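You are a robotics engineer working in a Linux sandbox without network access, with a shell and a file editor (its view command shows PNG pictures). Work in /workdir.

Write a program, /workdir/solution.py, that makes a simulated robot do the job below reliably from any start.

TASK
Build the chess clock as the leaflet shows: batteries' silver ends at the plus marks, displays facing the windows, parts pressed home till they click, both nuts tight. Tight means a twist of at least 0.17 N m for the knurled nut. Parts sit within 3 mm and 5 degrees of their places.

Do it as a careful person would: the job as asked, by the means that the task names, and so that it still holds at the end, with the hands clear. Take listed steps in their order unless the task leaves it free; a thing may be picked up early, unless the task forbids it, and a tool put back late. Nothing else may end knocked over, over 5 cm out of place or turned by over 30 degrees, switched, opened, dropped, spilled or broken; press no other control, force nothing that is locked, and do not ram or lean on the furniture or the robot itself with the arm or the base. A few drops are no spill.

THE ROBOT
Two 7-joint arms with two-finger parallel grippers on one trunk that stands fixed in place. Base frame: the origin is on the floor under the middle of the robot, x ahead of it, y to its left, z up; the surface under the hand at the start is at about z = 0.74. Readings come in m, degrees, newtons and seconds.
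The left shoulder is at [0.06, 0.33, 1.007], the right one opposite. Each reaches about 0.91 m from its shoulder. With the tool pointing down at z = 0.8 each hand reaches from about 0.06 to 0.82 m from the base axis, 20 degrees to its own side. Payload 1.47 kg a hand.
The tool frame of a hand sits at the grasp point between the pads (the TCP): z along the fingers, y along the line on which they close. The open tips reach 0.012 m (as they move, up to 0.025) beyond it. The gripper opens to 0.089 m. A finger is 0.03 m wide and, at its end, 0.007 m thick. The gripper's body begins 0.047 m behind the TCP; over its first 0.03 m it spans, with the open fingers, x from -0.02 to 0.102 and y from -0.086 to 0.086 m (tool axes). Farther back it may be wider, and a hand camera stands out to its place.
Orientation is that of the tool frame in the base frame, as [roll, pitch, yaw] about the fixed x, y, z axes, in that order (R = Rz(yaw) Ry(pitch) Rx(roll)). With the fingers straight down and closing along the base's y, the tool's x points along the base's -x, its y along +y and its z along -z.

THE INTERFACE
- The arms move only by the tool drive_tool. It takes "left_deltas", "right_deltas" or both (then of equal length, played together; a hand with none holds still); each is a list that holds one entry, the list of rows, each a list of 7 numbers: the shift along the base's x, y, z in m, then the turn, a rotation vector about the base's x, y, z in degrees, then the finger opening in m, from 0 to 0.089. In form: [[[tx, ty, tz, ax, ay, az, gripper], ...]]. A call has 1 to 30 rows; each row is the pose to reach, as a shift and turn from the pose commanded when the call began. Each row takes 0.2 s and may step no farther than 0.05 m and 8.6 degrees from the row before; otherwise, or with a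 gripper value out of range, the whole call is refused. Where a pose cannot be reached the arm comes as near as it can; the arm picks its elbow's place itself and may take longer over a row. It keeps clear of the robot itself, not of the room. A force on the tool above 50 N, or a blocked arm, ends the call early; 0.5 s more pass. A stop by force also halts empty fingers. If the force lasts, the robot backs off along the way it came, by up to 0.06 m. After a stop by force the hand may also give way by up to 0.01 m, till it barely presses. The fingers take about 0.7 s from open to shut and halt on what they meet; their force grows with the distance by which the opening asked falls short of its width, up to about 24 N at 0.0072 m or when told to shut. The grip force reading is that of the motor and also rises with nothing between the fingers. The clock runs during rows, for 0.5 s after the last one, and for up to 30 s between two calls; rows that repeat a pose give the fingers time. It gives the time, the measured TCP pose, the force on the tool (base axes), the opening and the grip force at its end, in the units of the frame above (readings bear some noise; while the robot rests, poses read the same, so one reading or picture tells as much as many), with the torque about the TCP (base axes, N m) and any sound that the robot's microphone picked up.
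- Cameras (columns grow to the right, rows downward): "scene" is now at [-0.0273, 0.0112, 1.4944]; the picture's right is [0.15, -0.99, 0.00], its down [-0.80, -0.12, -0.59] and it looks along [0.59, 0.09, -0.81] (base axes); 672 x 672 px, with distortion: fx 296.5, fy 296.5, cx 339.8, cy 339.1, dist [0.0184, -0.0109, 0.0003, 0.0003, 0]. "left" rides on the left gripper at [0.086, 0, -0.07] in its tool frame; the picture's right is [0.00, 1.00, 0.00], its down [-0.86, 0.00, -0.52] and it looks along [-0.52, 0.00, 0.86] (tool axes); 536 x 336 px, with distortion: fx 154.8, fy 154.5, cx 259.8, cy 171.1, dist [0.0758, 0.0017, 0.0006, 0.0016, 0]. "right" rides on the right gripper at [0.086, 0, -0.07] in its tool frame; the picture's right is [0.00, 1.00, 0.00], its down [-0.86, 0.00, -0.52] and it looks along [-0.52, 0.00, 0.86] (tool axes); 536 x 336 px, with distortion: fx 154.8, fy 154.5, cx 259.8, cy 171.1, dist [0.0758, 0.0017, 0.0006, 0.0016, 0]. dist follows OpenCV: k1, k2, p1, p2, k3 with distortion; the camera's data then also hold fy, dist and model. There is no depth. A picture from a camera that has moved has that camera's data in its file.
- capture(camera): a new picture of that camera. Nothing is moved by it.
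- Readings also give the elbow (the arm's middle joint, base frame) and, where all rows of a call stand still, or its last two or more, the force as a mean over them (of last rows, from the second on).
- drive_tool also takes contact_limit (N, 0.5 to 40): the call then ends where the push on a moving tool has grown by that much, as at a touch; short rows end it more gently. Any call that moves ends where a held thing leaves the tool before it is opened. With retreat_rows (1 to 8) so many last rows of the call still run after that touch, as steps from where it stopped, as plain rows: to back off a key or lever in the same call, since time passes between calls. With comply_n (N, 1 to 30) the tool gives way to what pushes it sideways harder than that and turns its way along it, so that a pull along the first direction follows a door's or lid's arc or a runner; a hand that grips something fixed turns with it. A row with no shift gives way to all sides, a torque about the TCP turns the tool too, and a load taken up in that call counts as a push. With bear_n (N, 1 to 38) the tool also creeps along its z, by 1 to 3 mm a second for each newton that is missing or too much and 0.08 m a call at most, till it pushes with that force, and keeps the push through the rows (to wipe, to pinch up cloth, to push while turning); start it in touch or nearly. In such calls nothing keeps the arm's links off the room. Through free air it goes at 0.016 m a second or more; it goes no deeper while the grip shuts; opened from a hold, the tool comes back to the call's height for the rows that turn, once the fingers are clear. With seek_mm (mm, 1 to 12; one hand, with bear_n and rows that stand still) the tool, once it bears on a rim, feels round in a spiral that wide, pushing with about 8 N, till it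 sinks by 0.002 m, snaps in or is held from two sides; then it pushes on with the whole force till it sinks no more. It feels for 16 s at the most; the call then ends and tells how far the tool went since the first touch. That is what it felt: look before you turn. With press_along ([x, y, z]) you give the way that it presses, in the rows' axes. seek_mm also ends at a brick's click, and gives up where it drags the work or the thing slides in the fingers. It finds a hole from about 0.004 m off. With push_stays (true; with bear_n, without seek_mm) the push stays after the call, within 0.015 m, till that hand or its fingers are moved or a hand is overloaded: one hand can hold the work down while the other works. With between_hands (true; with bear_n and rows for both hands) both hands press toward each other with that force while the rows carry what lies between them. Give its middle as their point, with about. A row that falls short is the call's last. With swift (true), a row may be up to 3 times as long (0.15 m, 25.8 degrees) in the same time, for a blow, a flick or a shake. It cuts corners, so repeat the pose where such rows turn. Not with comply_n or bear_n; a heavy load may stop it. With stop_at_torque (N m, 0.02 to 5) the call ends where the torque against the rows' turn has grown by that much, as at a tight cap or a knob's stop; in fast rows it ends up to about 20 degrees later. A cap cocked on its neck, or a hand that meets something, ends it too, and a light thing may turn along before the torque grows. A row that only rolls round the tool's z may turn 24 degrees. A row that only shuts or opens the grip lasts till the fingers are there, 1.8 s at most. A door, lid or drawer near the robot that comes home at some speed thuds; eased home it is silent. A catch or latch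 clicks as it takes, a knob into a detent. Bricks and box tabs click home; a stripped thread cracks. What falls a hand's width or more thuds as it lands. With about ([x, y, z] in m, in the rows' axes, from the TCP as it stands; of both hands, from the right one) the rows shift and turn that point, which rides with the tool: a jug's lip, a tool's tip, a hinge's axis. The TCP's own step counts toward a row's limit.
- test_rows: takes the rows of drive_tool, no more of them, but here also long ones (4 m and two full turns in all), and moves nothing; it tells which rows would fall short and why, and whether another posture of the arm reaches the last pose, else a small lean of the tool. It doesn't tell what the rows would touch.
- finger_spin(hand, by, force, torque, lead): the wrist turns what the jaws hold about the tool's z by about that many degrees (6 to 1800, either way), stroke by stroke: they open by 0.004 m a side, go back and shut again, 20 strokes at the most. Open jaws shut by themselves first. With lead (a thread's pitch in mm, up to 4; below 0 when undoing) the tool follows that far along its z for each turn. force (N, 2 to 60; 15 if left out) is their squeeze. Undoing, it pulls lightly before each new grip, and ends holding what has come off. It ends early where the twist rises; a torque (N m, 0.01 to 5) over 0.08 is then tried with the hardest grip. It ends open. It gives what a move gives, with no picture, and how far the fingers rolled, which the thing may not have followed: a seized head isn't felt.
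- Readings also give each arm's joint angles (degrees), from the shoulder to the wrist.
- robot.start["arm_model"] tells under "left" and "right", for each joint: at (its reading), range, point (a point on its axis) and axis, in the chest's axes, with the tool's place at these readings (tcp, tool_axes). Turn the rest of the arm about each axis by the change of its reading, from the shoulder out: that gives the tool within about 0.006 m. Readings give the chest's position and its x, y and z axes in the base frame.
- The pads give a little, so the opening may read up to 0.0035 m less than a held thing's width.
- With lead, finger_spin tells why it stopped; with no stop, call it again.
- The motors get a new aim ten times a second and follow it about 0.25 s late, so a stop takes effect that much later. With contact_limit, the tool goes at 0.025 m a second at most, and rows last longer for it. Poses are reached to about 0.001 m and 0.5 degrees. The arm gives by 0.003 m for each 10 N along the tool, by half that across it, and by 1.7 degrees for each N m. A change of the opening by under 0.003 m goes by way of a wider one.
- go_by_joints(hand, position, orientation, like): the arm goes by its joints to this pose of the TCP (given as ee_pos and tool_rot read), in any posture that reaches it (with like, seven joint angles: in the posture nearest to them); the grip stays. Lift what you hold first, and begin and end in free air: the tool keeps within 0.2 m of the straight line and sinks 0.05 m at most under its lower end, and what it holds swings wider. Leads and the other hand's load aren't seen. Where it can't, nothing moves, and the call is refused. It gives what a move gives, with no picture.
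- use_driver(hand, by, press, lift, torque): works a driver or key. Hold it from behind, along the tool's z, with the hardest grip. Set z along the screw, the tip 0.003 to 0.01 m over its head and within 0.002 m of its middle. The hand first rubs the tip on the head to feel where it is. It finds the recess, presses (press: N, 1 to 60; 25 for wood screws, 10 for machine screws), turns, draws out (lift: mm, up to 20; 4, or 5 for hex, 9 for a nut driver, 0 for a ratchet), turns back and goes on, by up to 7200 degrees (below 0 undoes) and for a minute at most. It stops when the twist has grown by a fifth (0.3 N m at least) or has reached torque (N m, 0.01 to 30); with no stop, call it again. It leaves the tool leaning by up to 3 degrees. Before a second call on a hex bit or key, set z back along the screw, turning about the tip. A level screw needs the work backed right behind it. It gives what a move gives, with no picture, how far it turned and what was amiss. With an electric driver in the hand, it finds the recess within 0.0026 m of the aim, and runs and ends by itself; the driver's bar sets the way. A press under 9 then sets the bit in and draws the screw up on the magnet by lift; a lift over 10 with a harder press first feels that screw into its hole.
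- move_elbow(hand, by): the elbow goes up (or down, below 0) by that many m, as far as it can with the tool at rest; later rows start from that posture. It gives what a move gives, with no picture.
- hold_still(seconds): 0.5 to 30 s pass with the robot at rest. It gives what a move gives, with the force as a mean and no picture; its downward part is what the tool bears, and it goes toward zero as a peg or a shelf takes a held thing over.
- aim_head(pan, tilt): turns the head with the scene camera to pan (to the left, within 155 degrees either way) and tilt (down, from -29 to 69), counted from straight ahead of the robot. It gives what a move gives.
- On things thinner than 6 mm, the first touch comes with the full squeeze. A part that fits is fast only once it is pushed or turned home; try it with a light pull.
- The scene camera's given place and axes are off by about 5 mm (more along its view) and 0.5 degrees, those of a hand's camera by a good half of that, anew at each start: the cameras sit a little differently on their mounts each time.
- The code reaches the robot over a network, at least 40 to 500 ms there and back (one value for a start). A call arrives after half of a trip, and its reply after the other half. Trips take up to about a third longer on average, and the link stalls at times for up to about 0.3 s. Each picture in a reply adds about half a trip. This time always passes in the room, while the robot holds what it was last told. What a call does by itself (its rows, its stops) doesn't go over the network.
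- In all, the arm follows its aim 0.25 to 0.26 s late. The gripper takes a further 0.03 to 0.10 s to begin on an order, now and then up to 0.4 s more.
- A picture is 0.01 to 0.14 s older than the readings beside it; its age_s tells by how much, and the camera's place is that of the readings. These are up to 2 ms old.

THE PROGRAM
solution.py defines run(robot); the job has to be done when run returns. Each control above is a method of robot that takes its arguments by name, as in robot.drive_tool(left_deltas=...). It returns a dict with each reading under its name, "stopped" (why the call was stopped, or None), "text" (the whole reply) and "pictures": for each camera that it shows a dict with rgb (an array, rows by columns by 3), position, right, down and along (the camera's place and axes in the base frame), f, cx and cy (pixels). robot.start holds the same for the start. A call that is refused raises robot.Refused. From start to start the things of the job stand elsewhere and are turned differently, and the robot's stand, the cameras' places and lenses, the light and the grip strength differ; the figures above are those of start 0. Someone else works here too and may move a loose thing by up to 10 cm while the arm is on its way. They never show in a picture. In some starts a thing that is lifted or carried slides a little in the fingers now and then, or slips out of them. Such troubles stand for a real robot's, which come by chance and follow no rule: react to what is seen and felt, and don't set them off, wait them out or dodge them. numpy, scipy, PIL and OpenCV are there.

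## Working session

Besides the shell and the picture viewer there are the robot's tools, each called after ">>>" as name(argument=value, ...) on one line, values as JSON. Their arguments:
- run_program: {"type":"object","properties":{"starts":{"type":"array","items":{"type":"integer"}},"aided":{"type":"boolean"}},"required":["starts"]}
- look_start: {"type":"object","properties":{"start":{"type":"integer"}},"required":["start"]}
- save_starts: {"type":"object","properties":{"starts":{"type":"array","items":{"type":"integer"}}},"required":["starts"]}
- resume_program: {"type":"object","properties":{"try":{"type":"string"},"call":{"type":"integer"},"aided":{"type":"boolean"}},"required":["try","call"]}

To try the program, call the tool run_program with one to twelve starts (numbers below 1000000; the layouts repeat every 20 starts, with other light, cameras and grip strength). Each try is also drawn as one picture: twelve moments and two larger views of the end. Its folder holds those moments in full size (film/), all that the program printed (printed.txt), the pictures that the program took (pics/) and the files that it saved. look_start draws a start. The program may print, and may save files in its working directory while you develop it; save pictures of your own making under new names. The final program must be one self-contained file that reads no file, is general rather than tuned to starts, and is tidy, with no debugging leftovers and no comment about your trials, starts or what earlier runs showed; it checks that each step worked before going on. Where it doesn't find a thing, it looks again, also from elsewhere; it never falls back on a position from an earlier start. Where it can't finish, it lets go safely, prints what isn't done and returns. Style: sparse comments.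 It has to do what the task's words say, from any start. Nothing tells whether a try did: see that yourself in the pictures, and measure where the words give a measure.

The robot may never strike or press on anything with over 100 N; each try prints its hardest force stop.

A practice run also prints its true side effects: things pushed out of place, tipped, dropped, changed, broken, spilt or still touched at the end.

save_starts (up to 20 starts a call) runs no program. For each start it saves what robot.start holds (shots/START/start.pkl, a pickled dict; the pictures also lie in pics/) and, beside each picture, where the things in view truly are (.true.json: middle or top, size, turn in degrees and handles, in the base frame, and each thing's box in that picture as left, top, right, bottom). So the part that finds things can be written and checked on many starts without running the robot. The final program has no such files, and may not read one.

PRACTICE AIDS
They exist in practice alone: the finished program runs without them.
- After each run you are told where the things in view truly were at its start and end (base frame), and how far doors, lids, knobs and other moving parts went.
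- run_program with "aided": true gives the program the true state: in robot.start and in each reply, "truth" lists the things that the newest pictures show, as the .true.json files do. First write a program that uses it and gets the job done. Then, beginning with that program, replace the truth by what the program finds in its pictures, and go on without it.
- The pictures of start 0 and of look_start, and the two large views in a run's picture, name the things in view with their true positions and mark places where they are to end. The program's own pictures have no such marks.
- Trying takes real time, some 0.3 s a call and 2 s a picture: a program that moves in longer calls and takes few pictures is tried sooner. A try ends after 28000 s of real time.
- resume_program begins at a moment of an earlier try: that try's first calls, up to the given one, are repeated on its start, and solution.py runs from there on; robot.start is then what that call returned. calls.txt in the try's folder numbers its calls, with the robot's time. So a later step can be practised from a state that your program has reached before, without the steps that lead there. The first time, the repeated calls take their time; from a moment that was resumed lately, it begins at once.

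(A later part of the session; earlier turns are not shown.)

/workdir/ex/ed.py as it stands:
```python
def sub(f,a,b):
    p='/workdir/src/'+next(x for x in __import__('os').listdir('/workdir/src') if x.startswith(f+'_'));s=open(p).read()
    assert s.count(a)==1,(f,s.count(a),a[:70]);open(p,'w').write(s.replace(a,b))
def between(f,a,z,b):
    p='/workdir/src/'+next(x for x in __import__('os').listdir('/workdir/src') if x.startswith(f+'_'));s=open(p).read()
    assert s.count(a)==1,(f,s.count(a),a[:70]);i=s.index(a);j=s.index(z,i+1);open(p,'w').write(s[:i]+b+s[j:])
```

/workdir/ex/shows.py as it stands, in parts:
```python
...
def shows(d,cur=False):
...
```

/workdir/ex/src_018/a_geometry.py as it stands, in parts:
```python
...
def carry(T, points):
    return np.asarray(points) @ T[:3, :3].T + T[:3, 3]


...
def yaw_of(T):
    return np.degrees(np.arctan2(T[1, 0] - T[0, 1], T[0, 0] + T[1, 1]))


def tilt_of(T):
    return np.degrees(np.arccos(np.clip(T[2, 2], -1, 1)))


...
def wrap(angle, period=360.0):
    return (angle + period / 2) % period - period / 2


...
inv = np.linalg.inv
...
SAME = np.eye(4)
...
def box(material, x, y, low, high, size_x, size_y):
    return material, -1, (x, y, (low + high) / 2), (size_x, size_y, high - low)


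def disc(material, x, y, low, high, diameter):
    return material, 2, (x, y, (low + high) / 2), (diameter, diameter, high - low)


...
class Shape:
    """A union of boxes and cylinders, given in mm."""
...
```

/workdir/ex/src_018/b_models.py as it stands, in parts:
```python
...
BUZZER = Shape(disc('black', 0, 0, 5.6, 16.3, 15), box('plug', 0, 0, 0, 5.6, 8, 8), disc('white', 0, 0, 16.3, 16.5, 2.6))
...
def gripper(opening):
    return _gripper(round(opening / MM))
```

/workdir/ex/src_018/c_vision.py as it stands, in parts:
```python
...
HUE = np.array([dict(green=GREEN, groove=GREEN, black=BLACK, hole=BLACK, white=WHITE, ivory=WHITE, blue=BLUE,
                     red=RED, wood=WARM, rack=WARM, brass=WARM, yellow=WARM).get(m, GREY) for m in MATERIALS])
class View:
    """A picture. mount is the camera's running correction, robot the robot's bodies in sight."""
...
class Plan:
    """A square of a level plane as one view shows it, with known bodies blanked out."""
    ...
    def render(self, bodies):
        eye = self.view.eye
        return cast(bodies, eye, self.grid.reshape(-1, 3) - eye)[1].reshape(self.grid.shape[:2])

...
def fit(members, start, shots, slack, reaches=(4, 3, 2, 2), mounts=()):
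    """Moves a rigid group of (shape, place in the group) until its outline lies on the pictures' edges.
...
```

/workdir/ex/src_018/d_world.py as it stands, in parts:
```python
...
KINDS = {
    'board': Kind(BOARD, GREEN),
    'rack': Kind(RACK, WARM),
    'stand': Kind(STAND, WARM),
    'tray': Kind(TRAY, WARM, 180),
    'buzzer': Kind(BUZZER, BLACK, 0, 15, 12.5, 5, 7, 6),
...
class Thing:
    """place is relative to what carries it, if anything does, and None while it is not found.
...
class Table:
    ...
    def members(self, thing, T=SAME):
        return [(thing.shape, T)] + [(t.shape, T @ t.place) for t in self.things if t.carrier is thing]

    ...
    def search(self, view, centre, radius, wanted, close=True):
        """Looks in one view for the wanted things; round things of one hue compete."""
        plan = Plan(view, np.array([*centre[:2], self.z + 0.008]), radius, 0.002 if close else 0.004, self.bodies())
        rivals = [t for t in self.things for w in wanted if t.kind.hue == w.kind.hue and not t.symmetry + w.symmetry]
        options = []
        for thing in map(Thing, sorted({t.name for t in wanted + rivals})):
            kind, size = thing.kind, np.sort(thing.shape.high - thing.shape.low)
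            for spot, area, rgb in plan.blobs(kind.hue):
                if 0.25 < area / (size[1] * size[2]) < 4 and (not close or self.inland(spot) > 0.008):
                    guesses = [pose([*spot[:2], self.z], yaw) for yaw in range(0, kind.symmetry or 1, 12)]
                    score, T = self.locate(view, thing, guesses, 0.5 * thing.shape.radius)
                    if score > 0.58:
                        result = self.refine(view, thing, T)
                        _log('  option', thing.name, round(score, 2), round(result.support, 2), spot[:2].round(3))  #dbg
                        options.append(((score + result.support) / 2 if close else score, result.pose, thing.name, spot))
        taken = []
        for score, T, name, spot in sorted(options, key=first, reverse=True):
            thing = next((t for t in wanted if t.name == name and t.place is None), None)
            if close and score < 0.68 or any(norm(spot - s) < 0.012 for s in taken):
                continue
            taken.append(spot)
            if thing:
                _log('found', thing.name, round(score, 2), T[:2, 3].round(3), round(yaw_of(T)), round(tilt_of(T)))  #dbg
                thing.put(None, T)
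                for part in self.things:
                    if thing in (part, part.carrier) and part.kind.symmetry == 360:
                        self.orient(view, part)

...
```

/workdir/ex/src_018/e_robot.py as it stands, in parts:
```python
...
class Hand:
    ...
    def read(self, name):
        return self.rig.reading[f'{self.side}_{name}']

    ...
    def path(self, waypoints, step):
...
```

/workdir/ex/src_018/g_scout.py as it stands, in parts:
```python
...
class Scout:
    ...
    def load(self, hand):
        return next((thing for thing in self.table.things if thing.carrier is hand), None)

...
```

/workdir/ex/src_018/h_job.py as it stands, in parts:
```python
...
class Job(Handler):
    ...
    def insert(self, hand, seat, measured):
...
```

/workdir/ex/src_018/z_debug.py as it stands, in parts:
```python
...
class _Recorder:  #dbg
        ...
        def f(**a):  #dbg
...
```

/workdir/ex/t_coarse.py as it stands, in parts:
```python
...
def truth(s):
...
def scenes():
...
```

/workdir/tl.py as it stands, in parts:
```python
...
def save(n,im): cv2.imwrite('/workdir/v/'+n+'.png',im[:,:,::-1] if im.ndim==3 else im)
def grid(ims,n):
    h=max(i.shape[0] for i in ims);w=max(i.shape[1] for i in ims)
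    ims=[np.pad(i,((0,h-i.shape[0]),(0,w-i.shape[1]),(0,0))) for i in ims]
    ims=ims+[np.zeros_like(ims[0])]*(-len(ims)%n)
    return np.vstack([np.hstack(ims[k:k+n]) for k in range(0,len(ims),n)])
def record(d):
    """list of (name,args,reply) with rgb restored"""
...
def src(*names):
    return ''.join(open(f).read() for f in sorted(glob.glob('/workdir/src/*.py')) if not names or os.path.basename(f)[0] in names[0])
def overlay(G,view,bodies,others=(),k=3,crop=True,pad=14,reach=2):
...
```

```bash
cd /workdir && cat > ex/t_coarse2.py <<'E'
import pickle,numpy as np
np.set_printoptions(precision=2,suppress=True,linewidth=200)
O=pickle.load(open('ex/coarse0.pkl','rb'))+pickle.load(open('ex/coarse1.pkl','rb'))
q=lambda a:np.percentile(a,[0,5,50,95,100])
for name in('rack','stand','top panel'):
  for shot in (0,1):
    A=[o for o in O if o['name']==name and (o['n'][:4]=='shot')==shot]
    for lab,S in(('true',[o for o in A if o['err']<.04]),('false',[o for o in A if o['err']>=.04 and o['score']>.58])):
        print(name,shot,lab,len(S),len({o['n'] for o in S}),'score',q([o['score'] for o in S]),'sup',q([o['sup'] for o in S]),'b/r',q([o['rgb'][2]/o['rgb'][0] for o in S]),'g/r',q([o['rgb'][1]/o['rgb'][0] for o in S]),'area',q([o['area'] for o in S]))
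print(len({o['n'] for o in O}))
E
python3 ex/t_coarse2.py
cat > ex/t_coarse3.py <<'E'
import sys;sys.path.insert(0,'/workdir/ex')
from t_coarse import *
L={n:(s,v) for n,s,v in scenes()}
O=pickle.load(open('ex/coarse0.pkl','rb'))+pickle.load(open('ex/coarse1.pkl','rb'))
ims=[];pal=np.array([[150,150,150],[0,0,0],[0,200,0],[0,0,255],[255,0,0],[255,160,0],[255,255,255],[90,0,90]],np.uint8)
for n in('018_start43','018_start34','018_start22','018_start35'):
    s,v=L[n];tr=truth(s)[0];tb=Table();th=[t for t in tb.things if t.name=='stand'][0]
    o=min((o for o in O if o['n']==n and o['name']=='stand'),key=lambda o:o['err']);print(n,o['err'],yaw_of(o['T']))
    p=Plan(v,np.array([*tr['stand'][:2],.748]),.11,.0023)
    m=p.render(tb.members(th,o['T']))
    for im in(np.clip(p.rgb*150,0,255).astype(np.uint8),pal[p.hue],pal[HUE[m]]):ims.append(cv2.resize(im[::-1,::-1],None,fx=3,fy=3,interpolation=0)[60:220])
tl.save('a',tl.grid(ims,3))
E
python3 ex/t_coarse3.py
```

```text
rack 0 true 33 30 score [0.5  0.67 0.93 0.95 0.95] sup [0.18 0.32 0.74 0.79 0.8 ] b/r [0.42 0.43 0.44 0.49 0.52] g/r [0.71 0.72 0.74 0.8  0.8 ] area [0.25 0.28 1.24 1.35 1.38]
rack 0 false 64 30 score [0.59 0.6  0.63 0.7  0.71] sup [0.15 0.15 0.26 0.4  0.58] b/r [0.28 0.28 0.47 0.6  0.61] g/r [0.78 0.78 0.83 0.85 0.85] area [0.25 0.56 0.82 3.73 3.94]
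rack 1 true 75 73 score [0.55 0.6  0.91 0.95 0.96] sup [0.24 0.53 0.72 0.8  0.84] b/r [0.41 0.43 0.44 0.47 0.49] g/r [0.71 0.72 0.73 0.75 0.78] area [0.26 0.38 1.14 1.26 1.28]
rack 1 false 130 73 score [0.58 0.59 0.65 0.73 0.74] sup [0.06 0.13 0.25 0.49 0.65] b/r [0.23 0.26 0.48 0.6  0.61] g/r [0.56 0.57 0.82 0.84 0.86] area [0.27 0.42 0.81 3.61 3.81]
stand 0 true 38 30 score [0.55 0.61 0.81 0.86 0.87] sup [0.64 0.9  0.96 0.99 0.99] b/r [0.35 0.39 0.49 0.5  0.51] g/r [0.65 0.67 0.74 0.76 0.76] area [0.7  0.71 0.76 3.09 3.31]
018_start43 0.010466898247602599 -96.00000000000001
018_start34 0.008063106497578784 90.0
018_start22 0.00782687449259874 -84.00000000000003
018_start35 0.0028494468182922146 -87.00000000000003Traceback (most recent call last):
  File "/workdir/ex/t_coarse2.py", line 9, in <module>
    print(name,shot,lab,len(S),len({o['n'] for o in S}),'score',q([o['score'] for o in S]),'sup',q([o['sup'] for o in S]),'b/r',q([o['rgb'][2]/o['rgb'][0] for o in S]),'g/r',q([o['rgb'][1]/o['rgb'][0] for o in S]),'area',q([o['area'] for o in S]))
                                                                ~^^^^^^^^^^^^^^^^^^^^^^^^^
  File "/workdir/ex/t_coarse2.py", line 4, in <lambda>
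    q=lambda a:np.percentile(a,[0,5,50,95,100])
               ~~~~~~~~~~~~~^^^^^^^^^^^^^^^^^^^
    return _quantile_unchecked(
        a, q, axis, out, overwrite_input, method, keepdims, weights)
    return _ureduce(a,
                    func=_quantile_ureduce_func,
    ...<5 lines>...
                    overwrite_input=overwrite_input,
                    method=method)
    r = func(a, **kwargs)
    result = _quantile(arr,
                       quantiles=q,
    ...<2 lines>...
                       out=out,
                       weights=wgt)
    slices_having_nans = np.isnan(arr[-1, ...])
                                  ~~~^^^^^^^^^
IndexError: index -1 is out of bounds for axis 0 with size 0
```

View /workdir/v/a.png

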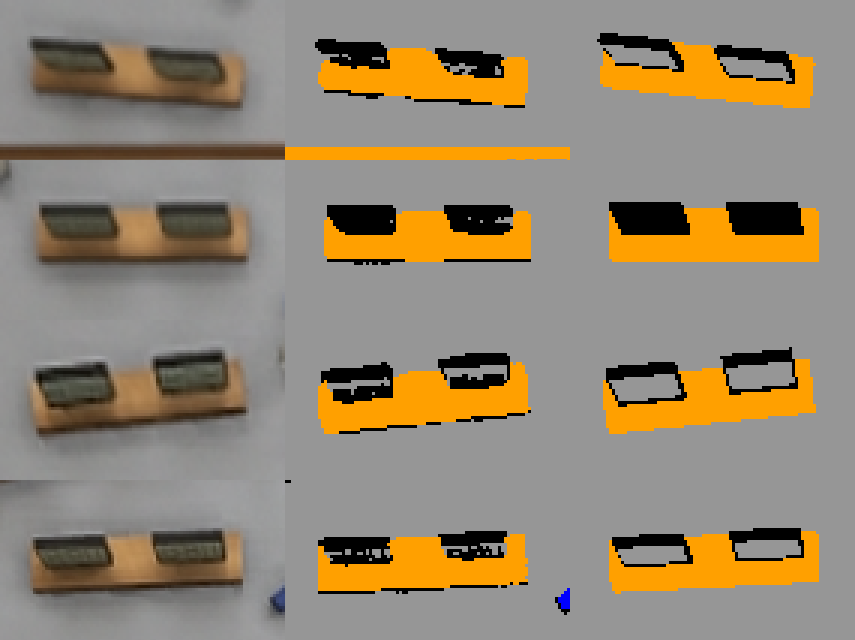

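```bash
cd /workdir && python3 - <<'E'
import sys;sys.path.insert(0,'/workdir/ex')
from ed import *
sub('d',"""        rivals = [t for t in self.things for w in wanted if t.kind.hue == w.kind.hue and not t.symmetry + w.symmetry]
        options = []
        for thing in map(Thing, sorted({t.name for t in wanted + rivals})):
""","""        rivals = [Thing(name) for name, kind in KINDS.items() for t in wanted
                  if kind.hue == t.kind.hue and kind.symmetry == t.kind.symmetry == 0]
        options = []
        for thing in {t.name: t for t in rivals + wanted}.values():
""")
E
cat > ex/t_coarse2.py <<'E'
import pickle,numpy as np
np.set_printoptions(precision=2,suppress=True,linewidth=200)
O=pickle.load(open('ex/coarse0.pkl','rb'))+pickle.load(open('ex/coarse1.pkl','rb'))
for name in('rack','stand','top panel'):
    m=[]
    for n in sorted({o['n'] for o in O}):
        A=[o for o in O if o['name']==name and o['n']==n]
        t=max([(o['score'],o['sup']) for o in A if o['err']<.04],default=(0,0));f=max([(o['score'],o['sup'],*o['spot'][:2],o['rgb'][2]/o['rgb'][0],o['area']) for o in A if o['err']>=.04],default=(0,0))
        m.append((t[0]-f[0],n,np.array(t),np.array(f)))
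    m.sort(key=lambda x:x[0]);print(name,len(m))
    for x in [x for x in m if x[1][:4]!='shot'][:5]+[x for x in m if x[1][:4]=='shot'][:6]:print('  ',round(x[0],2),*x[1:])
A=[o for o in O if o['name']=='tray']
for n in sorted({o['n'] for o in O if o['n'][:4]!='shot'}):print(n,[round(o['score'],2) for o in sorted([o for o in A if o['n']==n],key=lambda o:-o['score'])[:3]],end='; ')
E
python3 ex/t_coarse2.py
```

```text
rack 110
   0.22 018_start22 [0.93 0.59] [ 0.71  0.58  0.8  -0.19  0.59  0.81]
   0.22 012_start3 [0.93 0.72] [ 0.71  0.25  0.57 -0.15  0.59  0.8 ]
   0.22 018_start43 [0.94 0.64] [ 0.71  0.23  0.57 -0.15  0.59  0.8 ]
   0.23 018_start44 [0.91 0.77] [ 0.69  0.2   0.53 -0.28  0.61  0.79]
   0.23 012_start4 [0.92 0.79] [ 0.69  0.21  0.54 -0.27  0.59  0.8 ]
   -0.73 shot119 [0 0] [ 0.73  0.25  0.99 -0.61  0.23  0.77]
   -0.7 shot105 [0 0] [0.7  0.43 0.66 0.24 0.44 0.76]
   -0.64 shot122 [0 0] [ 0.64  0.39  0.78 -0.17  0.59  0.54]
   -0.62 shot152 [0 0] [0.62 0.13 0.7  0.65 0.4  0.85]
   -0.61 shot125 [0 0] [0.61 0.46 0.66 0.17 0.45 0.48]
   -0.61 shot112 [0 0] [0.61 0.12 0.69 0.65 0.39 0.43]
stand 110
   0.77 017_start6 [0.77 0.99] [0 0]
   0.78 018_start43 [0.78 0.99] [0 0]
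   0.79 012_start3 [0.79 0.99] [0 0]
   0.79 012_start1 [0.79 0.98] [0 0]
   0.81 012_start4 [0.81 0.98] [0 0]
   0.16 shot142 [0.81 0.94] [ 0.65  0.22  1.14 -0.38  0.41  1.05]
   0.19 shot128 [0.84 0.99] [ 0.65  0.43  1.05 -0.48  0.4   1.66]
   0.2 shot121 [0.82 0.97] [ 0.63  0.2   1.06 -0.57  0.37  2.06]
   0.21 shot19 [0.8  0.98] [ 0.59  0.45  0.64 -0.45  0.61  1.32]
   0.22 shot126 [0.77 0.98] [ 0.55  0.39  0.75 -0.29  0.59  0.57]
   0.23 shot6 [0.77 0.99] [ 0.54  0.27  0.68 -0.18  0.59  0.85]
top panel 110
   0.16 014_start2 [0.9  0.87] [0.73 0.51 0.73 0.28 0.45 1.58]
   0.18 010_start8 [0.9 0.8] [0.72 0.7  0.58 0.21 0.45 1.46]
   0.18 012_start3 [0.92 0.9 ] [0.74 0.79 0.59 0.33 0.46 1.53]
   0.18 017_start6 [0.9  0.82] [0.71 0.71 0.74 0.33 0.45 1.59]
   0.19 012_start5 [0.93 0.99] [0.75 0.61 0.5  0.25 0.47 0.29]
   -0.77 shot109 [0 0] [0.77 0.65 0.49 0.4  0.47 0.29]
   -0.77 shot146 [0 0] [0.77 0.52 0.73 0.31 0.45 0.99]
   -0.75 shot149 [0 0] [0.75 0.69 0.48 0.38 0.46 0.27]
   -0.73 shot9 [0 0] [0.73 0.66 0.48 0.39 0.46 0.28]
   -0.73 shot121 [0 0] [0.73 0.54 0.54 0.15 0.43 1.52]
   -0.72 shot133 [0 0] [ 0.72  0.55  1.02 -0.52  0.26  1.26]
009_start18 [0.97, 0.65, 0.64]; 010_start0 [0.95, 0.64, 0.62]; 010_start15 [0.96, 0.66, 0.64]; 010_start8 [0.93, 0.65, 0.62]; 012_start1 [0.95, 0.66, 0.64]; 012_start12 [0.95, 0.64, 0.62]; 012_start16 [0.94, 0.66, 0.64]; 012_start3 [0.93, 0.64, 0.62]; 012_start4 [0.97, 0.64, 0.63]; 012_start5 [0.95, 0.7, 0.65]; 012_start7 [0.95, 0.65, 0.65]; 014_start13 [0.97, 0.69, 0.64]; 014_start19 [0.97, 0.68, 0.64]; 014_start2 [0.96, 0.65, 0.62]; 014_start9 [0.97, 0.65, 0.64]; 016_start11 [0.96, 0.64, 0.56]; 017_start10 [0.96, 0.64, 0.62]; 017_start6 [0.95, 0.67, 0.64]; 018_start20 [0.96, 0.64, 0.61]; 018_start21 [0.97, 0.65, 0.62]; 018_start22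 [0.96, 0.65, 0.61]; 018_start28 [0.95, 0.64, 0.6]; 018_start33 [0.97, 0.67, 0.64]; 018_start34 [0.95, 0.65, 0.64]; 018_start35 [0.98, 0.66, 0.62]; 018_start36 [0.93, 0.64, 0.64]; 018_start37 [0.95, 0.66, 0.65]; 018_start38 [0.95, 0.64, 0.64]; 018_start43 [0.95, 0.65, 0.64]; 018_start44 [0.95, 0.64, 0.63]; 
```

```bash
cd /workdir && cat f; for s in 21 28 37 44; do echo == $s; n=$(grep "DONE buzzer" keep/018/018_start$s/log.txt | sed 's/\].*//;s/\[//'); m=$(grep -m1 "PLAN buzzer" keep/018/018_start$s/log.txt | sed 's/\].*//;s/\[//'); X="track [^b]\|track b[ul]\|track bat\|go_by_\|option\|orient\|contact_limit': 6\|resolve\|settled" ./sl 018 $s $m $n 170; done
```

```text
#!/bin/bash
grep -v "settled\|contact_limit': [0-9.]*} F[^ ]* [^ ]* [^ ]* w[0-9.]* $" | sed "s/the force on the tool changed.*/CONTACT/; s/out of reach, approached as far as the arm can/OOR/; s/stopped in row \([0-9]*\) ([a-z]* hand)/r\1/; s/{'bear_n': 14, 'seek_mm': 3}/seek/; s/'contact_limit'/cl/; s/ 0.00 0.00 0.00 / /" | cut -c1-${1:-170}
== 21
[64] found buzzer 0.94 [ 0.362 -0.545] 0 0
[64] found nut 0.89 [ 0.403 -0.426] 0 0
[64] looked [ 0.4212 -0.4763] missing []
[64] PLAN buzzer 2.6 ('right', 0.031, ([ 0.36, -0.55, 0.77, 185.76, 0. , 0. ]), '0.00 0.00 32.48 -0.00 -180.00 -0.00') 
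[75] between True 0.95 129 -0.32 0.09 0.38
[76] gripped buzzer 0.0153 [-0.826 0.4304 0.1955] [0.1, 0.4, -0.5]
[78] hold buzzer 0.87 67 [-0.3 -0.5 0. ] [-0. 0.01 0. ] 
[86] shown 0.72 194 -0.05 -0.07 0.57 -0.05 -0.19 83.59 
[91] onward True 2.2 False
[94] track board 0.88 882 -0.46 0.08 -0.24
[94] hold buzzer 0.78 49 [-0.8 0.9 -0.1] [ 0. 0.01 -0. ] 
 [96] r seek F[0.2, -0.6, 1.2] w0.0146 went: [0.0001, 0.0, -0.0008] | heard: snap | r3: sank; the commanded pose is now the measured one
[96] seek -0.54 -0.21 0.95 -0.06 0.11 -0.00
[99] track board 0.9 945 -0.11 0.16 0.08
[99] verify buzzer 0.88 68 0.1
[99] DONE buzzer board 484.82 -100.27 739.82 0.00 0.00 -0.12 
[99] PLAN timer 3.45 ('right', 0.032, ([ 0.39, -0.16, 0.77, 173.68, -0. , 0. ]), '6.50 0.00 30.99 -0.00 -180.00 -0.00') 
== 28
[89] looked [ 0.8305 -0.2498] missing ['stand']
[89] PLAN buzzer 2.57 ('right', 0.031, ([ 0.39, -0.41, 0.77, 178.21, 0. , 0. ]), '0.00 0.00 32.48 -0.00 -180.00 -0.00') 
[101] between True 0.98 134 -0.23 -0.15 -2.92
[102] gripped buzzer 0.0149 [ 0.1777 -0.6778 -0.0729] [-1.1, -0.5, -0.3]
[104] hold buzzer 0.97 66 [-0.4 0.3 0. ] [ 0. 0.01 -0.01] 
[111] shown 0.68 190 -0.65 0.56 0.49 -0.08 -0.30 11.65 
[114] onward True 2.4 False
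[117] track board 0.88 996 -0.00 -0.10 -0.09
[117] hold buzzer 0.79 61 [ 0.6 -1.5 0.2] [-0. 0. -0.] 
 [119] r seek F[1.1, -0.7, 1.0] w0.0149 went: [0.0, 0.0002, -0.0008] | heard: snap | r3: sank; the commanded pose is now the measured one
[119] seek 0.31 0.51 0.52 -0.05 -0.48 0.00
[122] track board 0.89 1084 0.02 0.02 0.09
[122] verify buzzer 0.94 65 0.3
[122] DONE buzzer board 534.27 -49.62 740.17 0.00 0.00 -0.15 
[122] PLAN timer 3.67 ('right', 0.032, ([ 0.69, -0.3 , 0.77, 128.23, 0. , 0. ]), '6.50 0.00 30.99 -0.00 -180.00 -0.00') 
== 37
[60] found black button 0.98 [ 0.51 -0.491] 0 0
[60] found nut 0.93 [ 0.438 -0.379] 0 0
[60] found red button 0.91 [ 0.446 -0.426] 0 0
[60] found yellow button 0.9 [ 0.43 -0.292] 0 0
[60] found nut 0.88 [ 0.508 -0.277] 0 0
[60] looked [ 0.5131 -0.3543] missing []
[60] PLAN buzzer 2.72 ('right', 0.031, ([ 0.57, -0.24, 0.77, 183.21, -0. , 0. ]), '0.00 0.00 32.48 -0.00 -180.00 -0.00') 
[68] between True 0.09 129 2.33 0.52 -0.10
The buzzer: it is not between the fingers.
[68] TROUBLE buzzer it is not between the fingers
[69] PLAN buzzer 2.72 ('right', 0.031, ([ 0.57, -0.24, 0.77, 183.46, -0. , 0. ]), '0.00 0.00 32.48 -0.00 -180.00 -0.00') 
The buzzer: it is not where it was.
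[72] TROUBLE buzzer it is not where it was
[75] found buzzer 0.94 [ 0.489 -0.207] -1 0
[75] FOUND buzzer [ 0.4889 -0.2065 0.7481] 0 
[75] PLAN buzzer 2.66 ('right', 0.031, ([ 0.49, -0.21, 0.77, 178.41, -0. , 0. ]), '0.00 0.00 32.48 -0.00 -180.00 -0.00') 
[83] between True 0.95 135 -0.54 -0.31 -1.82
[84] gripped buzzer 0.0148 [ 0.3797 -0.1876 0.7941] [0.6, 0.2, 0.6]
[86] hold buzzer 0.87 67 [-0.2 0.5 0.1] [ 0. 0.01 -0. ] 
[93] shown 0.86 176 -0.41 -0.76 0.69 -0.26 -0.21 49.95 
[96] onward True 16.2 False
[96] SETDOWN buzzer [ 0.4171 -0.2023 0.7398] 0.0 2.603979547355299
 [99] r {cl: 2.5} F[0.4, 0.3, 1.0] w0.0148 r21: CONTACT
[101] PLAN buzzer 2.6 ('right', 0.031, ([ 0.42, -0.2 , 0.77, 160.31, 0. , 0. ]), '0.00 0.00 32.48 -0.00 -180.00 -0.00') 
[110] between True 0.98 136 0.27 -0.05 -0.09
[111] gripped buzzer 0.0148 [ 0.0079 0.3185 -0.2047] [0.8, 0.4, -0.4]
[113] hold buzzer 0.95 66 [0.1 0.7 0.1] [0. 0.01 0. ] 
[120] shown 0.86 182 -0.41 -0.95 0.55 -0.01 -0.07 82.72 
[123] onward True 2.3 False
[126] track board 0.93 868 -0.11 -0.13 -0.00 0.00 0.00 -0.14
[126] hold buzzer 0.73 52 [-1.1 0.7 -0.1] [0. 0.01 0. ] 
 [128] r seek F[0.0, 0.0, 0.8] w0.0148 went: [-0.0003, 0.0, -0.0008] | heard: snap | r3: sank; the commanded pose is now the measured one
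[128] seek -0.18 0.23 1.20 -0.21 -0.16 0.17
[131] track board 0.89 987 0.16 -0.10 0.02
[131] verify buzzer 0.8 66 0.4
[131] DONE buzzer board 585.16 -50.66 739.83 0.00 0.00 -0.13 
[131] PLAN timer 3.58 ('left', 0.032, ([ 0.48, -0.03, 0.77, 141.7 , 0. , 0. ]), '-6.50 0.00 30.99 -0.00 -180.00 -0.00') 
== 44
[54] found battery 0.88 [0.381 0.568] 24 0
[54] found tray 0.84 [0.386 0.451] 0 0
[54] found battery 0.75 [0.318 0.288] 129 0
[54] looked [0.4074 0.4838] missing []
[54] PLAN buzzer 2.72 ('right', 0.031, ([ 0.49, -0.03, 0.77, 204.2 , -0. , 0. ]), '0.00 0.00 32.48 -0.00 -180.00 -0.00') 
[67] between True 0.89 134 0.12 -0.01 2.14
[68] gripped buzzer 0.0148 [-1.1067 0.5919 -0.8798] [-0.6, -0.3, 0.3]
[70] hold buzzer 0.81 79 [-0.2 0.2 0.1] [-0. 0.01 0. ] 
[78] shown 0.82 175 0.60 -0.60 0.84 0.19 0.94 35.90 
[83] onward True 5.7 False
[85] track board 0.89 1585 -0.46 0.33 -0.11
[85] hold buzzer 0.84 70 [ 0.8 -0.5 0.3] [ 0. -0.01 -0. ] 
 [87] r seek F[4.5, -1.0, 6.3] w0.0148 went: [-0.0033, -0.0078, -0.0004]
[87] seek 2.48 7.75 2.15 -0.44 0.76 -1.63
The buzzer: it did not enter.
[87] TROUBLE buzzer it did not enter
[89] hold buzzer 0.82 51 [-0.3 -0. 0. ] [ 0. -0.01 0. ] 
[96] shown 0.97 178 0.25 0.82 -0.31 -0.57 0.34 88.04 
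[99] onward False 6.4 False
[99] SETDOWN buzzer [ 0.3674 -0.2122 0.7399] 0.0 2.5559216307126262
 [101] r {cl: 2.5} F[-0.5, 0.3, -1.1] w0.0148 r17: CONTACT
[115] FOUND buzzer [ 0.3618 -0.2116 0.7481] 0 
[115] PLAN buzzer 2.55 ('right', 0.031, ([ 0.36, -0.21, 0.77, 173. , -0. , 0. ]), '0.00 0.00 32.48 -0.00 -180.00 -0.00') 
[123] between True 0.92 141 -0.25 0.06 7.26
[124] gripped buzzer 0.0148 [-0.0215 0.6549 0.5209] [1.0, 0.4, 0.4]
[126] hold buzzer 0.84 77 [-0.2 -0.2 0.1] [ 0. 0.01 -0.01] 
[133] shown 0.89 188 0.27 -0.04 0.48 0.68 1.03 105.53 
[136] onward True 2.0 False
[139] track board 0.9 1109 -5.88 -8.17 -0.00 0.00 0.00 1.49
[139] hold buzzer 0.79 67 [0.1 0.3 0.1] [0. 0.01 0. ] 
 [142] r seek F[-0.1, -1.1, -0.3] w0.0148 went: [0.0001, -0.0001, -0.0008] | heard: snap | r3: sank; the commanded pose is now the measured one
[142] seek -0.05 -0.25 0.95 -0.20 -0.09 0.03
[145] track board 0.88 1271 -0.03 0.30 -0.03
[145] verify buzzer 1.0 64 0.1
[145] DONE buzzer board 529.52 92.07 739.86 0.00 0.00 1.28 
[145] PLAN timer 3.78 ('left', 0.032, ([ 0.45, 0.2 , 0.77, 294.72, -0. , -0. ]), '-6.50 0.00 30.99 -0.00 -180.00 -0.00') 
```

```bash
cd /workdir && cat > ex/t_byaw.py <<'E'
import pickle,glob,re,numpy as np,os
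for d in sorted(glob.glob('keep/01[0-7]/0*_start*')):
    log=open(d+'/log.txt').read();m=re.search(r'\[(\d+)\] DONE buzzer board \S+ \S+ \S+ \S+ \S+ (\S+)',log)
    if not m:continue
    n,by=int(m[1]),float(m[2]);f=open(d+'/record.pkl','rb');ys=[];i=0
    try:
        while True:
            name,a,o=pickle.load(f)
            for t in o.get('truth') or []:
                if t['name']=='buzzer' and name=='capture':ys.append((i,(t['yaw']+45)%90-45))
            i+=1
    except EOFError:pass
    b=[(int(x),float(y)) for x,y in re.findall(r'\[(\d+)\] DONE [a-z ]+ board \S+ \S+ \S+ \S+ \S+ (\S+)',log)]
    Y=dict(ys)
    print(os.path.basename(d),'before',[y for i,y in ys if n-8<i<n],'after (buzzer,board)',[(Y.get(i),y) for i,y in b[:6]])
E
python3 ex/t_byaw.py; cat ex/t_buz2.py
```

```text
016_start1 before [1.0] after (buzzer,board) [(1.0, -0.28), (3.0, 1.13), (5.0, 3.21)]
016_start12 before [-1.0] after (buzzer,board) [(0.0, 0.21), (0.0, 0.28)]
016_start13 before [3.0] after (buzzer,board) [(3.0, -0.05), (3.0, -0.02), (4.0, 0.43), (3.0, -0.16), (3.0, -0.24), (3.0, -0.01)]
016_start2 before [0.0] after (buzzer,board) [(0.0, -0.03), (0.0, 0.02), (0.0, 0.92), (-1.0, -0.38), (0.0, 0.08), (0.0, 0.23)]
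016_start7 before [1.0] after (buzzer,board) [(1.0, -0.05), (1.0, -0.05), (2.0, 1.22), (-2.0, -2.49), (-2.0, -2.62), (-1.0, -2.46)]
016_start8 before [-1.0] after (buzzer,board) [(-1.0, 0.0), (-1.0, -0.1), (0.0, 0.84), (-1.0, 0.15), (-1.0, -0.05), (-1.0, 0.16)]
016_start9 before [3.0] after (buzzer,board) [(3.0, 0.08), (3.0, 0.01), (3.0, 0.62), (3.0, 0.01), (2.0, -0.24), (2.0, -0.23)]
017_start10 before [0.0] after (buzzer,board) [(0.0, -0.15), (0.0, -0.07), (0.0, 0.11), (0.0, 0.27), (0.0, -0.02), (0.0, -0.01)]
017_start11 before [3.0] after (buzzer,board) [(3.0, -0.01), (3.0, 0.01), (4.0, 0.58), (4.0, 0.93), (4.0, 1.03), (4.0, 1.23)]
017_start12 before [-1.0] after (buzzer,board) [(-5.0, -4.07), (-5.0, -4.11), (-4.0, -3.86), (-4.0, -3.53), (-4.0, -3.63), (-4.0, -3.48)]
017_start19 before [-3.0] after (buzzer,board) [(-2.0, -0.07), (-2.0, -0.06), (-1.0, 1.24), (-1.0, 1.32), (-1.0, 1.3), (-1.0, 1.52)]
017_start5 before [0.0] after (buzzer,board) [(0.0, 0.19), (0.0, 0.18), (2.0, 1.81), (1.0, 1.12), (1.0, 0.86), (1.0, 1.0)]
017_start6 before [2.0] after (buzzer,board) [(-1.0, 0.63), (1.0, 0.68), (1.0, 1.02), (1.0, 1.07), (1.0, 1.02), (1.0, 0.9)]
017_start7 before [-1.0] after (buzzer,board) [(-1.0, 0.04), (-1.0, 0.14), (1.0, 1.72), (1.0, 1.95), (1.0, 1.92), (0.0, 1.71)]
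017_start9 before [-5.0] after (buzzer,board) [(-5.0, -0.03), (-5.0, 0.02), (-5.0, 0.23), (-5.0, 0.13), (-5.0, -0.06), (-5.0, 0.27)]
import sys,glob;sys.path[:0]=['/workdir','/workdir/ex']
import tl,numpy as np,cv2,shows
for d in [f'keep/012/012_start{s}' for s in (0,7,8,12,15,16)]:
    G,out=shows.shows(d);rec=tl.record(d);globals().update({k:G[k] for k in 'fit pose SAME BUZZER yaw_of wrap View gripper'.split()})
    S=[x for x in out if x[1]=='shown' and x[5]==['buzzer']];res=[]
    for n,tag,v,b,o,_ in S[1:6:3]:
        ty=[t['yaw'] for t in rec[n-2][2]['truth'] if t['name']=='buzzer'][0]
        rs=[fit([(BUZZER,SAME)],b[0][1]@pose(yaw=y+7),[(v,SAME,[])],np.array([.002,.001,.002,.5,.5,30]),(4,3,2,2,2)) for y in range(0,90,15)]
        sc=[np.mean(np.minimum(G['find_edges'](v,[(BUZZER,r.pose)],[],2)[2]**2,1)) for r in rs];k=np.argsort(sc)
        res.append(f'3v {wrap(yaw_of(b[0][1])-ty,90):.1f} 1v '+' '.join(f'{wrap(yaw_of(rs[i].pose)-ty,90):5.1f}({sc[i]:.2f} {rs[i].support:.2f})' for i in k[[0,1,2]]))
    print(d[-2:],' | '.join(res))
```

```bash
cd /workdir && cat > ex/t_buz3.py <<'E'
import sys,glob;sys.path[:0]=['/workdir','/workdir/ex']
import tl,numpy as np,cv2,shows
ims=[]
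for d in ['keep/017/017_start9','keep/017/017_start5','keep/018/018_start21','keep/018/018_start44']:
    G,out=shows.shows(d)
    S=[x for x in out if x[1]=='shown' and x[5]==['buzzer']][:2]
    for n,tag,v,b,o,_ in S:
        im=tl.overlay(G,v,b,None,k=6,pad=3);ims.append(im)
tl.save('a',tl.grid(ims,4))
E
python3 ex/t_buz3.py
```

```text
(no output)
```

View /workdir/v/a.png

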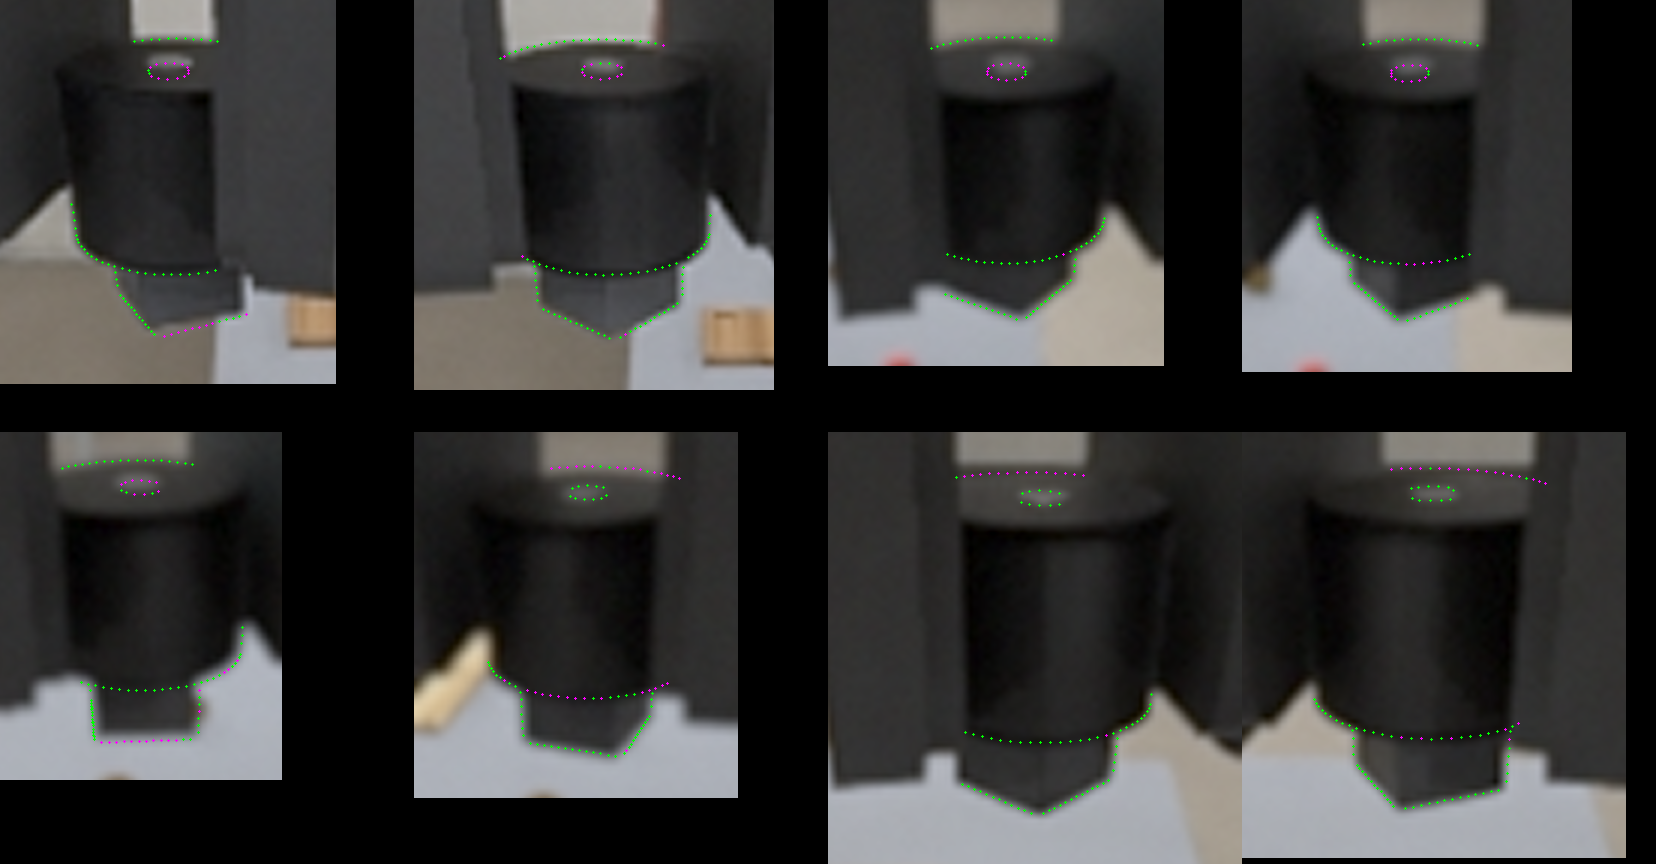

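```bash
cd /workdir && cat > ex/t_buz4.py <<'E'
import sys,glob,re,pickle,os;sys.path[:0]=['/workdir','/workdir/ex']
import tl,numpy as np,cv2,shows
exec(tl.src());np.set_printoptions(precision=1,suppress=True,linewidth=200)
if not os.path.exists('ex/buz.pkl'):
  D=[]
  for d in sorted(glob.glob('keep/01[2-8]/0*_start*')):
    if not os.path.exists(d+'/shows.pkl'):continue
    rec=tl.record(d);f=open(d+'/shows.pkl','rb');S={}
    try:
        while True:
            n,vn,tag,given,mount,rob,b,o=pickle.load(f)
            if tag=='shown' and b[0][0]=='buzzer':S.setdefault(n,[]).append((list(rec[vn][2]['pictures'].values())[0],given,mount,rob,b[0][1],[t['yaw'] for t in rec[vn][2].get('truth') or [] if t['name']=='buzzer']))
    except EOFError:pass
    D+=[(os.path.basename(d),n,x) for n,x in S.items()]
  pickle.dump(D,open('ex/buz.pkl','wb'))
D=pickle.load(open('ex/buz.pkl','rb'));E=[]
for name,n,X in D:
    if len(X)!=2 or tilt_of(X[0][4])>10:continue
    V=[]
    for p,given,mount,rob,T,ty in X:
        v=View(p,mount,[(gripper(w),U) for w,U in rob]);v.given=given;V.append((v,T,None))
    tr=[wrap(x[5][0]-yaw_of(x[4]),90) for x in X if x[5]];tr=np.mean(tr) if tr else np.nan
    B=[(BUZZER,SAME)];sl=np.array([.001,.001,.001,.3,.3,20])
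    a=yaw_of(fit(B,SAME,V,sl,(3,3,3,2,2,2,2)).pose)
    b=[yaw_of(fit(B,SAME,[s],sl,(3,3,3,2,2,2,2)).pose) for s in V]
    c=[yaw_of(fit(B,SAME,[s],sl,(4,3,3,3)).pose) for s in V]
    E.append([-tr,a-tr,np.mean(b)-tr,np.mean(c)-tr])
    print(name,n,'true',round(tr,1),'joint',round(a,1),'single',np.array(b),np.array(c))
E=np.array(E);print(np.nanmean(E,0),np.nanstd(E,0),np.nanmax(np.abs(E),0))
E
python3 ex/t_buz4.py 2>&1 | grep -v "PIC COUNT"
```

```text
013_start0 82 true 0.7 joint -0.4 single [-3.3  3.4] [-1.7  3.9]
013_start15 73 true -2.4 joint -0.1 single [ 3.5 -4.8] [ 2.3 -4.7]
014_start12 75 true -0.8 joint -0.1 single [ 0.5 -0.4] [ 0.1 -0.7]
014_start13 96 true 1.5 joint 3.1 single [ 3.7 -6.3] [3.5 1.6]
014_start19 71 true 2.8 joint -0.3 single [-1.1  7.1] [-0.7  6.8]
014_start2 71 true -2.6 joint 0.7 single [-0.3  1.4] [-0.   1.4]
014_start3 68 true -1.4 joint -0.5 single [-0.8 -0.5] [-0.9  0. ]
014_start8 70 true 0.8 joint 0.4 single [-3.1  0.3] [-3.2  0.9]
014_start9 75 true 1.2 joint -0.2 single [ 0.2 -0.6] [ 0.1 -0.2]
016_start1 87 true 4.9 joint 0.2 single [0.2 2.3] [0.1 2.3]
016_start1 149 true -0.5 joint -0.9 single [-0. -2.] [-0.  -0.9]
016_start1 164 true 1.0 joint 1.1 single [-0.6  1.9] [-1.  2.]
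016_start12 85 true -0.5 joint 0.7 single [-1.6  0.2] [-1.8  0.1]
016_start13 92 true 3.1 joint 0.2 single [ 5.6 -0.3] [4.9 2.6]
016_start2 81 true -0.6 joint 1.1 single [0.9 0.1] [0.6 0.2]
016_start4 71 true 0.2 joint 0.3 single [ 0.7 -0.5] [ 0.9 -0.5]
016_start7 74 true 1.2 joint 2.9 single [2.1 3.1] [2.3 3.3]
016_start8 80 true -0.6 joint -1.2 single [-8.6  2.5] [-7.1  2.8]
016_start9 77 true -0.0 joint -1.0 single [ 1.2 -3.9] [ 1.2 -2.8]
016_start9 113 true 3.1 joint 2.9 single [2.6 2.8] [2.4 2.7]
017_start0 86 true 2.2 joint 1.1 single [0.5 4.2] [-0.4  3.2]
017_start10 78 true -1.5 joint -0.2 single [-1.9  0.1] [1.3 0.1]
017_start10 120 true -0.7 joint 1.1 single [ 0.8 -2.8] [ 0.2 -2.5]
017_start11 110 true -2.0 joint -0.9 single [-0.8 -0.8] [-0.8 -0.8]
017_start11 129 true -2.3 joint -2.1 single [-1.6 -1.6] [-1.6 -1.5]
017_start11 184 true 3.1 joint -1.1 single [ 1.6 -2.2] [ 2.4 -2.7]
017_start12 93 true -2.2 joint -2.0 single [-1.1 -1.5] [-1.2 -1.6]
017_start12 202 true -1.5 joint -0.5 single [ 0.4 -0.6] [ 0.6 -0.6]
017_start19 79 true -2.6 joint -0.1 single [ 0.9 -1.2] [0.4 0.2]
017_start5 73 true -1.9 joint -1.9 single [-1.4 -1.6] [-1.2 -1.4]
017_start5 92 true 0.2 joint -0.2 single [0.  0.5] [0.2 0.3]
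017_start6 80 true -2.8 joint -3.0 single [-1.7 -3.4] [-1.5 -3.7]
017_start6 100 true -0.8 joint -0.8 single [ 1.  -0.6] [ 1.  -0.8]
017_start6 118 true 2.2 joint 2.0 single [3.4 0.7] [3.4 1. ]
017_start7 72 true -1.3 joint 0.6 single [ 1.2 -1. ] [ 1.  -1.1]
017_start9 92 true -5.4 joint -3.2 single [-4.1 -4. ] [-4.3 -3. ]
018_start20 127 true nan joint 0.4 single [-0.2 -0.9] [ 0.  -1.3]
018_start21 86 true nan joint 0.3 single [-0.2 -0.1] [-0.  -0.6]
018_start22 85 true nan joint 0.6 single [4.7 0.5] [5.1 0.5]
018_start28 111 true nan joint -4.0 single [-2.7 -6.2] [-0.2 -5.4]
018_start33 79 true nan joint 0.3 single [ 2.8 -0.5] [1.8 1.2]
018_start34 89 true nan joint 0.8 single [ 4.4 -1.6] [ 6.4 -1.5]
018_start34 115 true nan joint -1.1 single [-3.8  2.9] [-3.8  2.5]
018_start35 88 true nan joint 4.7 single [4.4 4.2] [5.3 5.9]
018_start35 288 true nan joint -0.5 single [ 1.1 -1.2] [ 2.  -1.2]
018_start36 74 true nan joint 0.2 single [1.2 2.5] [1.7 2.8]
018_start37 93 true nan joint -0.8 single [ 1.1 -3.7] [-0.6 -1.7]
018_start37 120 true nan joint 1.1 single [0.1 8.8] [0.2 8.5]
018_start38 101 true nan joint -1.8 single [-1.1 -4. ] [-1.2 -3.8]
018_start43 113 true nan joint 0.2 single [ 0.6 -1.1] [ 1.  -0.9]
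018_start43 140 true nan joint 1.2 single [-5.4  2.1] [-5.5  1.7]
018_start44 78 true nan joint -0.2 single [ 3.  -2.5] [ 2.9 -2.9]
018_start44 96 true nan joint 2.5 single [3.7 1.5] [3.8 1.5]
018_start44 133 true nan joint 0.5 single [ 2.8 -0. ] [ 2.9 -0.1]
[0.2 0.1 0.  0.3] [2.1 1.8 1.5 1.4] [5.4 4.7 3.7 3.7]
```

```bash
cd /workdir && cat > ex/t_buz5.py <<'E'
import sys,glob,re,pickle,os;sys.path[:0]=['/workdir','/workdir/ex']
import tl,numpy as np,cv2
exec(tl.src());np.set_printoptions(precision=2,suppress=True,linewidth=200)
D=pickle.load(open('ex/buz.pkl','rb'));S=[]
for name,n,X in D:
    if len(X)!=2 or tilt_of(X[0][4])>10 or not all(x[5] for x in X):continue
    V=[]
    for p,given,mount,rob,T,ty in X:
        v=View(p,mount,[(gripper(w),U) for w,U in rob]);v.given=given;V.append(((v,T,None),wrap(ty[0]-yaw_of(T),90)))
    S.append(V)
def test(label,shape,sl=(.001,.001,.001,.3,.3,20),reaches=(4,3,3,3)):
    R=[[(fit([(shape,SAME)],SAME,[s],np.array(sl),reaches),t) for s,t in V] for V in S]
    E=np.array([[yaw_of(r.pose)-t for r,t in x] for x in R]);m=E.mean(1)
    print(label,'single',E.std().round(2),'med',np.median(np.abs(E)).round(2),'max',np.abs(E).max().round(1),'pair',m.mean().round(2),m.std().round(2),np.abs(m).max().round(1),'sup',np.mean([r.support for x in R for r,t in x]).round(3),flush=True)
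def bz(a=8,h=5.6,d=15,top=16.3,dot=True):
    return Shape(disc('black',0,0,5.6,top,d),box('plug',0,0,5.6-h,5.6,a,a),*[disc('white',0,0,top,top+.2,2.6)]*dot)
if __name__=='__main__':
  if sys.argv[1]=='0':
    for a in(7.4,7.7,8,8.3):test(f'a{a}',bz(a=a))
    for h in(5,5.3,5.9):test(f'h{h}',bz(h=h))
    for top in(16,16.6):test(f'top{top}',bz(top=top))
  else:
    for d in(14.4,14.7,15.3):test(f'd{d}',bz(d=d))
    test('nodot',bz(dot=False))
    test('tight',bz(),(.0003,.0003,.0003,.1,.1,20));test('loose',bz(),(.003,.003,.003,.1,.1,20));test('r4',bz(),reaches=(4,4,4,4));test('r3',bz(),reaches=(3,)*8)
E
export OMP_NUM_THREADS=1; python3 ex/t_buz5.py 0 > /tmp/a0 & python3 ex/t_buz5.py 1; wait; cat /tmp/a0
```

```text
d14.4 single 2.75 med 1.73 max 7.6 pair 0.33 1.32 3.0 sup 0.868
d14.7 single 2.44 med 1.39 max 7.8 pair 0.21 1.38 3.3 sup 0.882
d15.3 single 2.39 med 1.24 max 7.4 pair 0.06 1.66 4.3 sup 0.877
nodot single 2.22 med 1.18 max 7.2 pair 0.09 1.47 3.9 sup 0.921
tight single 2.31 med 1.51 max 6.2 pair 0.19 1.5 3.7 sup 0.866
loose single 2.07 med 1.04 max 5.9 pair 0.36 1.41 3.7 sup 0.88
r4 single 2.22 med 1.13 max 6.6 pair 0.38 1.58 4.0 sup 0.879
r3 single 2.31 med 1.22 max 6.5 pair 0.15 1.5 4.0 sup 0.885
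a7.4 single 2.5 med 1.87 max 8.7 pair -0.02 1.8 6.4 sup 0.889
a7.7 single 1.9 med 1.01 max 6.5 pair -0.02 1.49 4.8 sup 0.893
a8 single 2.14 med 1.18 max 6.3 pair 0.28 1.44 3.7 sup 0.886
a8.3 single 3.17 med 1.91 max 8.2 pair 0.26 1.67 4.1 sup 0.856
h5 single 2.63 med 1.57 max 9.0 pair 0.43 1.91 5.7 sup 0.846
h5.3 single 2.31 med 1.38 max 7.7 pair 0.27 1.55 3.7 sup 0.883
h5.9 single 2.68 med 1.62 max 8.0 pair 0.14 1.71 5.0 sup 0.837
top16 single 2.36 med 1.46 max 6.7 pair 0.3 1.48 3.6 sup 0.845
top16.6 single 2.23 med 1.2 max 7.2 pair 0.07 1.53 4.4 sup 0.887
```

```bash
cd /workdir && cat > ex/t_buz6.py <<'E'
import sys;sys.path[:0]=['/workdir','/workdir/ex']
from t_buz5 import *
out=[];sh=bz(a=7.8)
for V in S:
    for s,t in V:
        r=fit([(sh,SAME)],SAME,[s],np.array((.003,.003,.003,.1,.1,20)),(4,3,3,3));e=carry(inv(s[1]),s[0].eye)
        out.append((wrap(np.degrees(np.arctan2(e[1],e[0]))-t,90),yaw_of(r.pose)-t,r.support,s,r,t))
out.sort(key=first);print(' '.join(f'{a:.0f}:{e:.1f}' for a,e,*_ in out))
out.sort(key=lambda o:-abs(o[1]));ims=[]
for a,e,_,s,r,t in out[:8]:
    im=tl.overlay(globals(),s[0],[(sh,s[1]@r.pose)],None,k=7,pad=3,reach=3).copy();cv2.putText(im,f'{a:.0f} {e:.1f}',(2,14),0,.5,(255,255,0),1);ims.append(im)
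tl.save('a',tl.grid(ims,4))
E
python3 ex/t_buz6.py
```

```text
-43:0.9 -43:0.5 -42:2.7 -42:1.6 -42:1.9 -42:-0.9 -41:-1.1 -40:0.4 -40:1.0 -35:0.8 -34:0.4 -33:0.5 -32:-0.2 -31:0.8 -30:-0.6 -29:0.8 -28:1.6 -23:0.2 -21:-2.0 -20:0.2 -19:-1.4 -19:1.4 -19:1.0 -19:-1.5 -19:4.5 -18:1.3 -17:1.1 -17:1.4 -17:-0.7 -16:-4.4 -16:-1.3 -14:1.1 -11:-7.3 -8:-6.0 -7:-3.1 -3:-0.1 -2:1.1 0:-5.8 3:0.8 3:-1.9 4:-0.4 4:4.5 4:-0.3 5:1.3 5:-0.0 6:0.2 6:2.3 6:2.0 8:2.9 13:0.1 16:-0.3 17:0.1 17:0.5 21:-1.6 22:-1.7 23:-3.0 25:2.3 28:1.1 28:-0.5 29:0.5 30:0.3 30:-1.1 31:0.5 32:-0.3 32:-0.8 34:-0.1 36:0.3 36:-0.3 38:0.7 40:1.3 43:0.1 43:0.8
```

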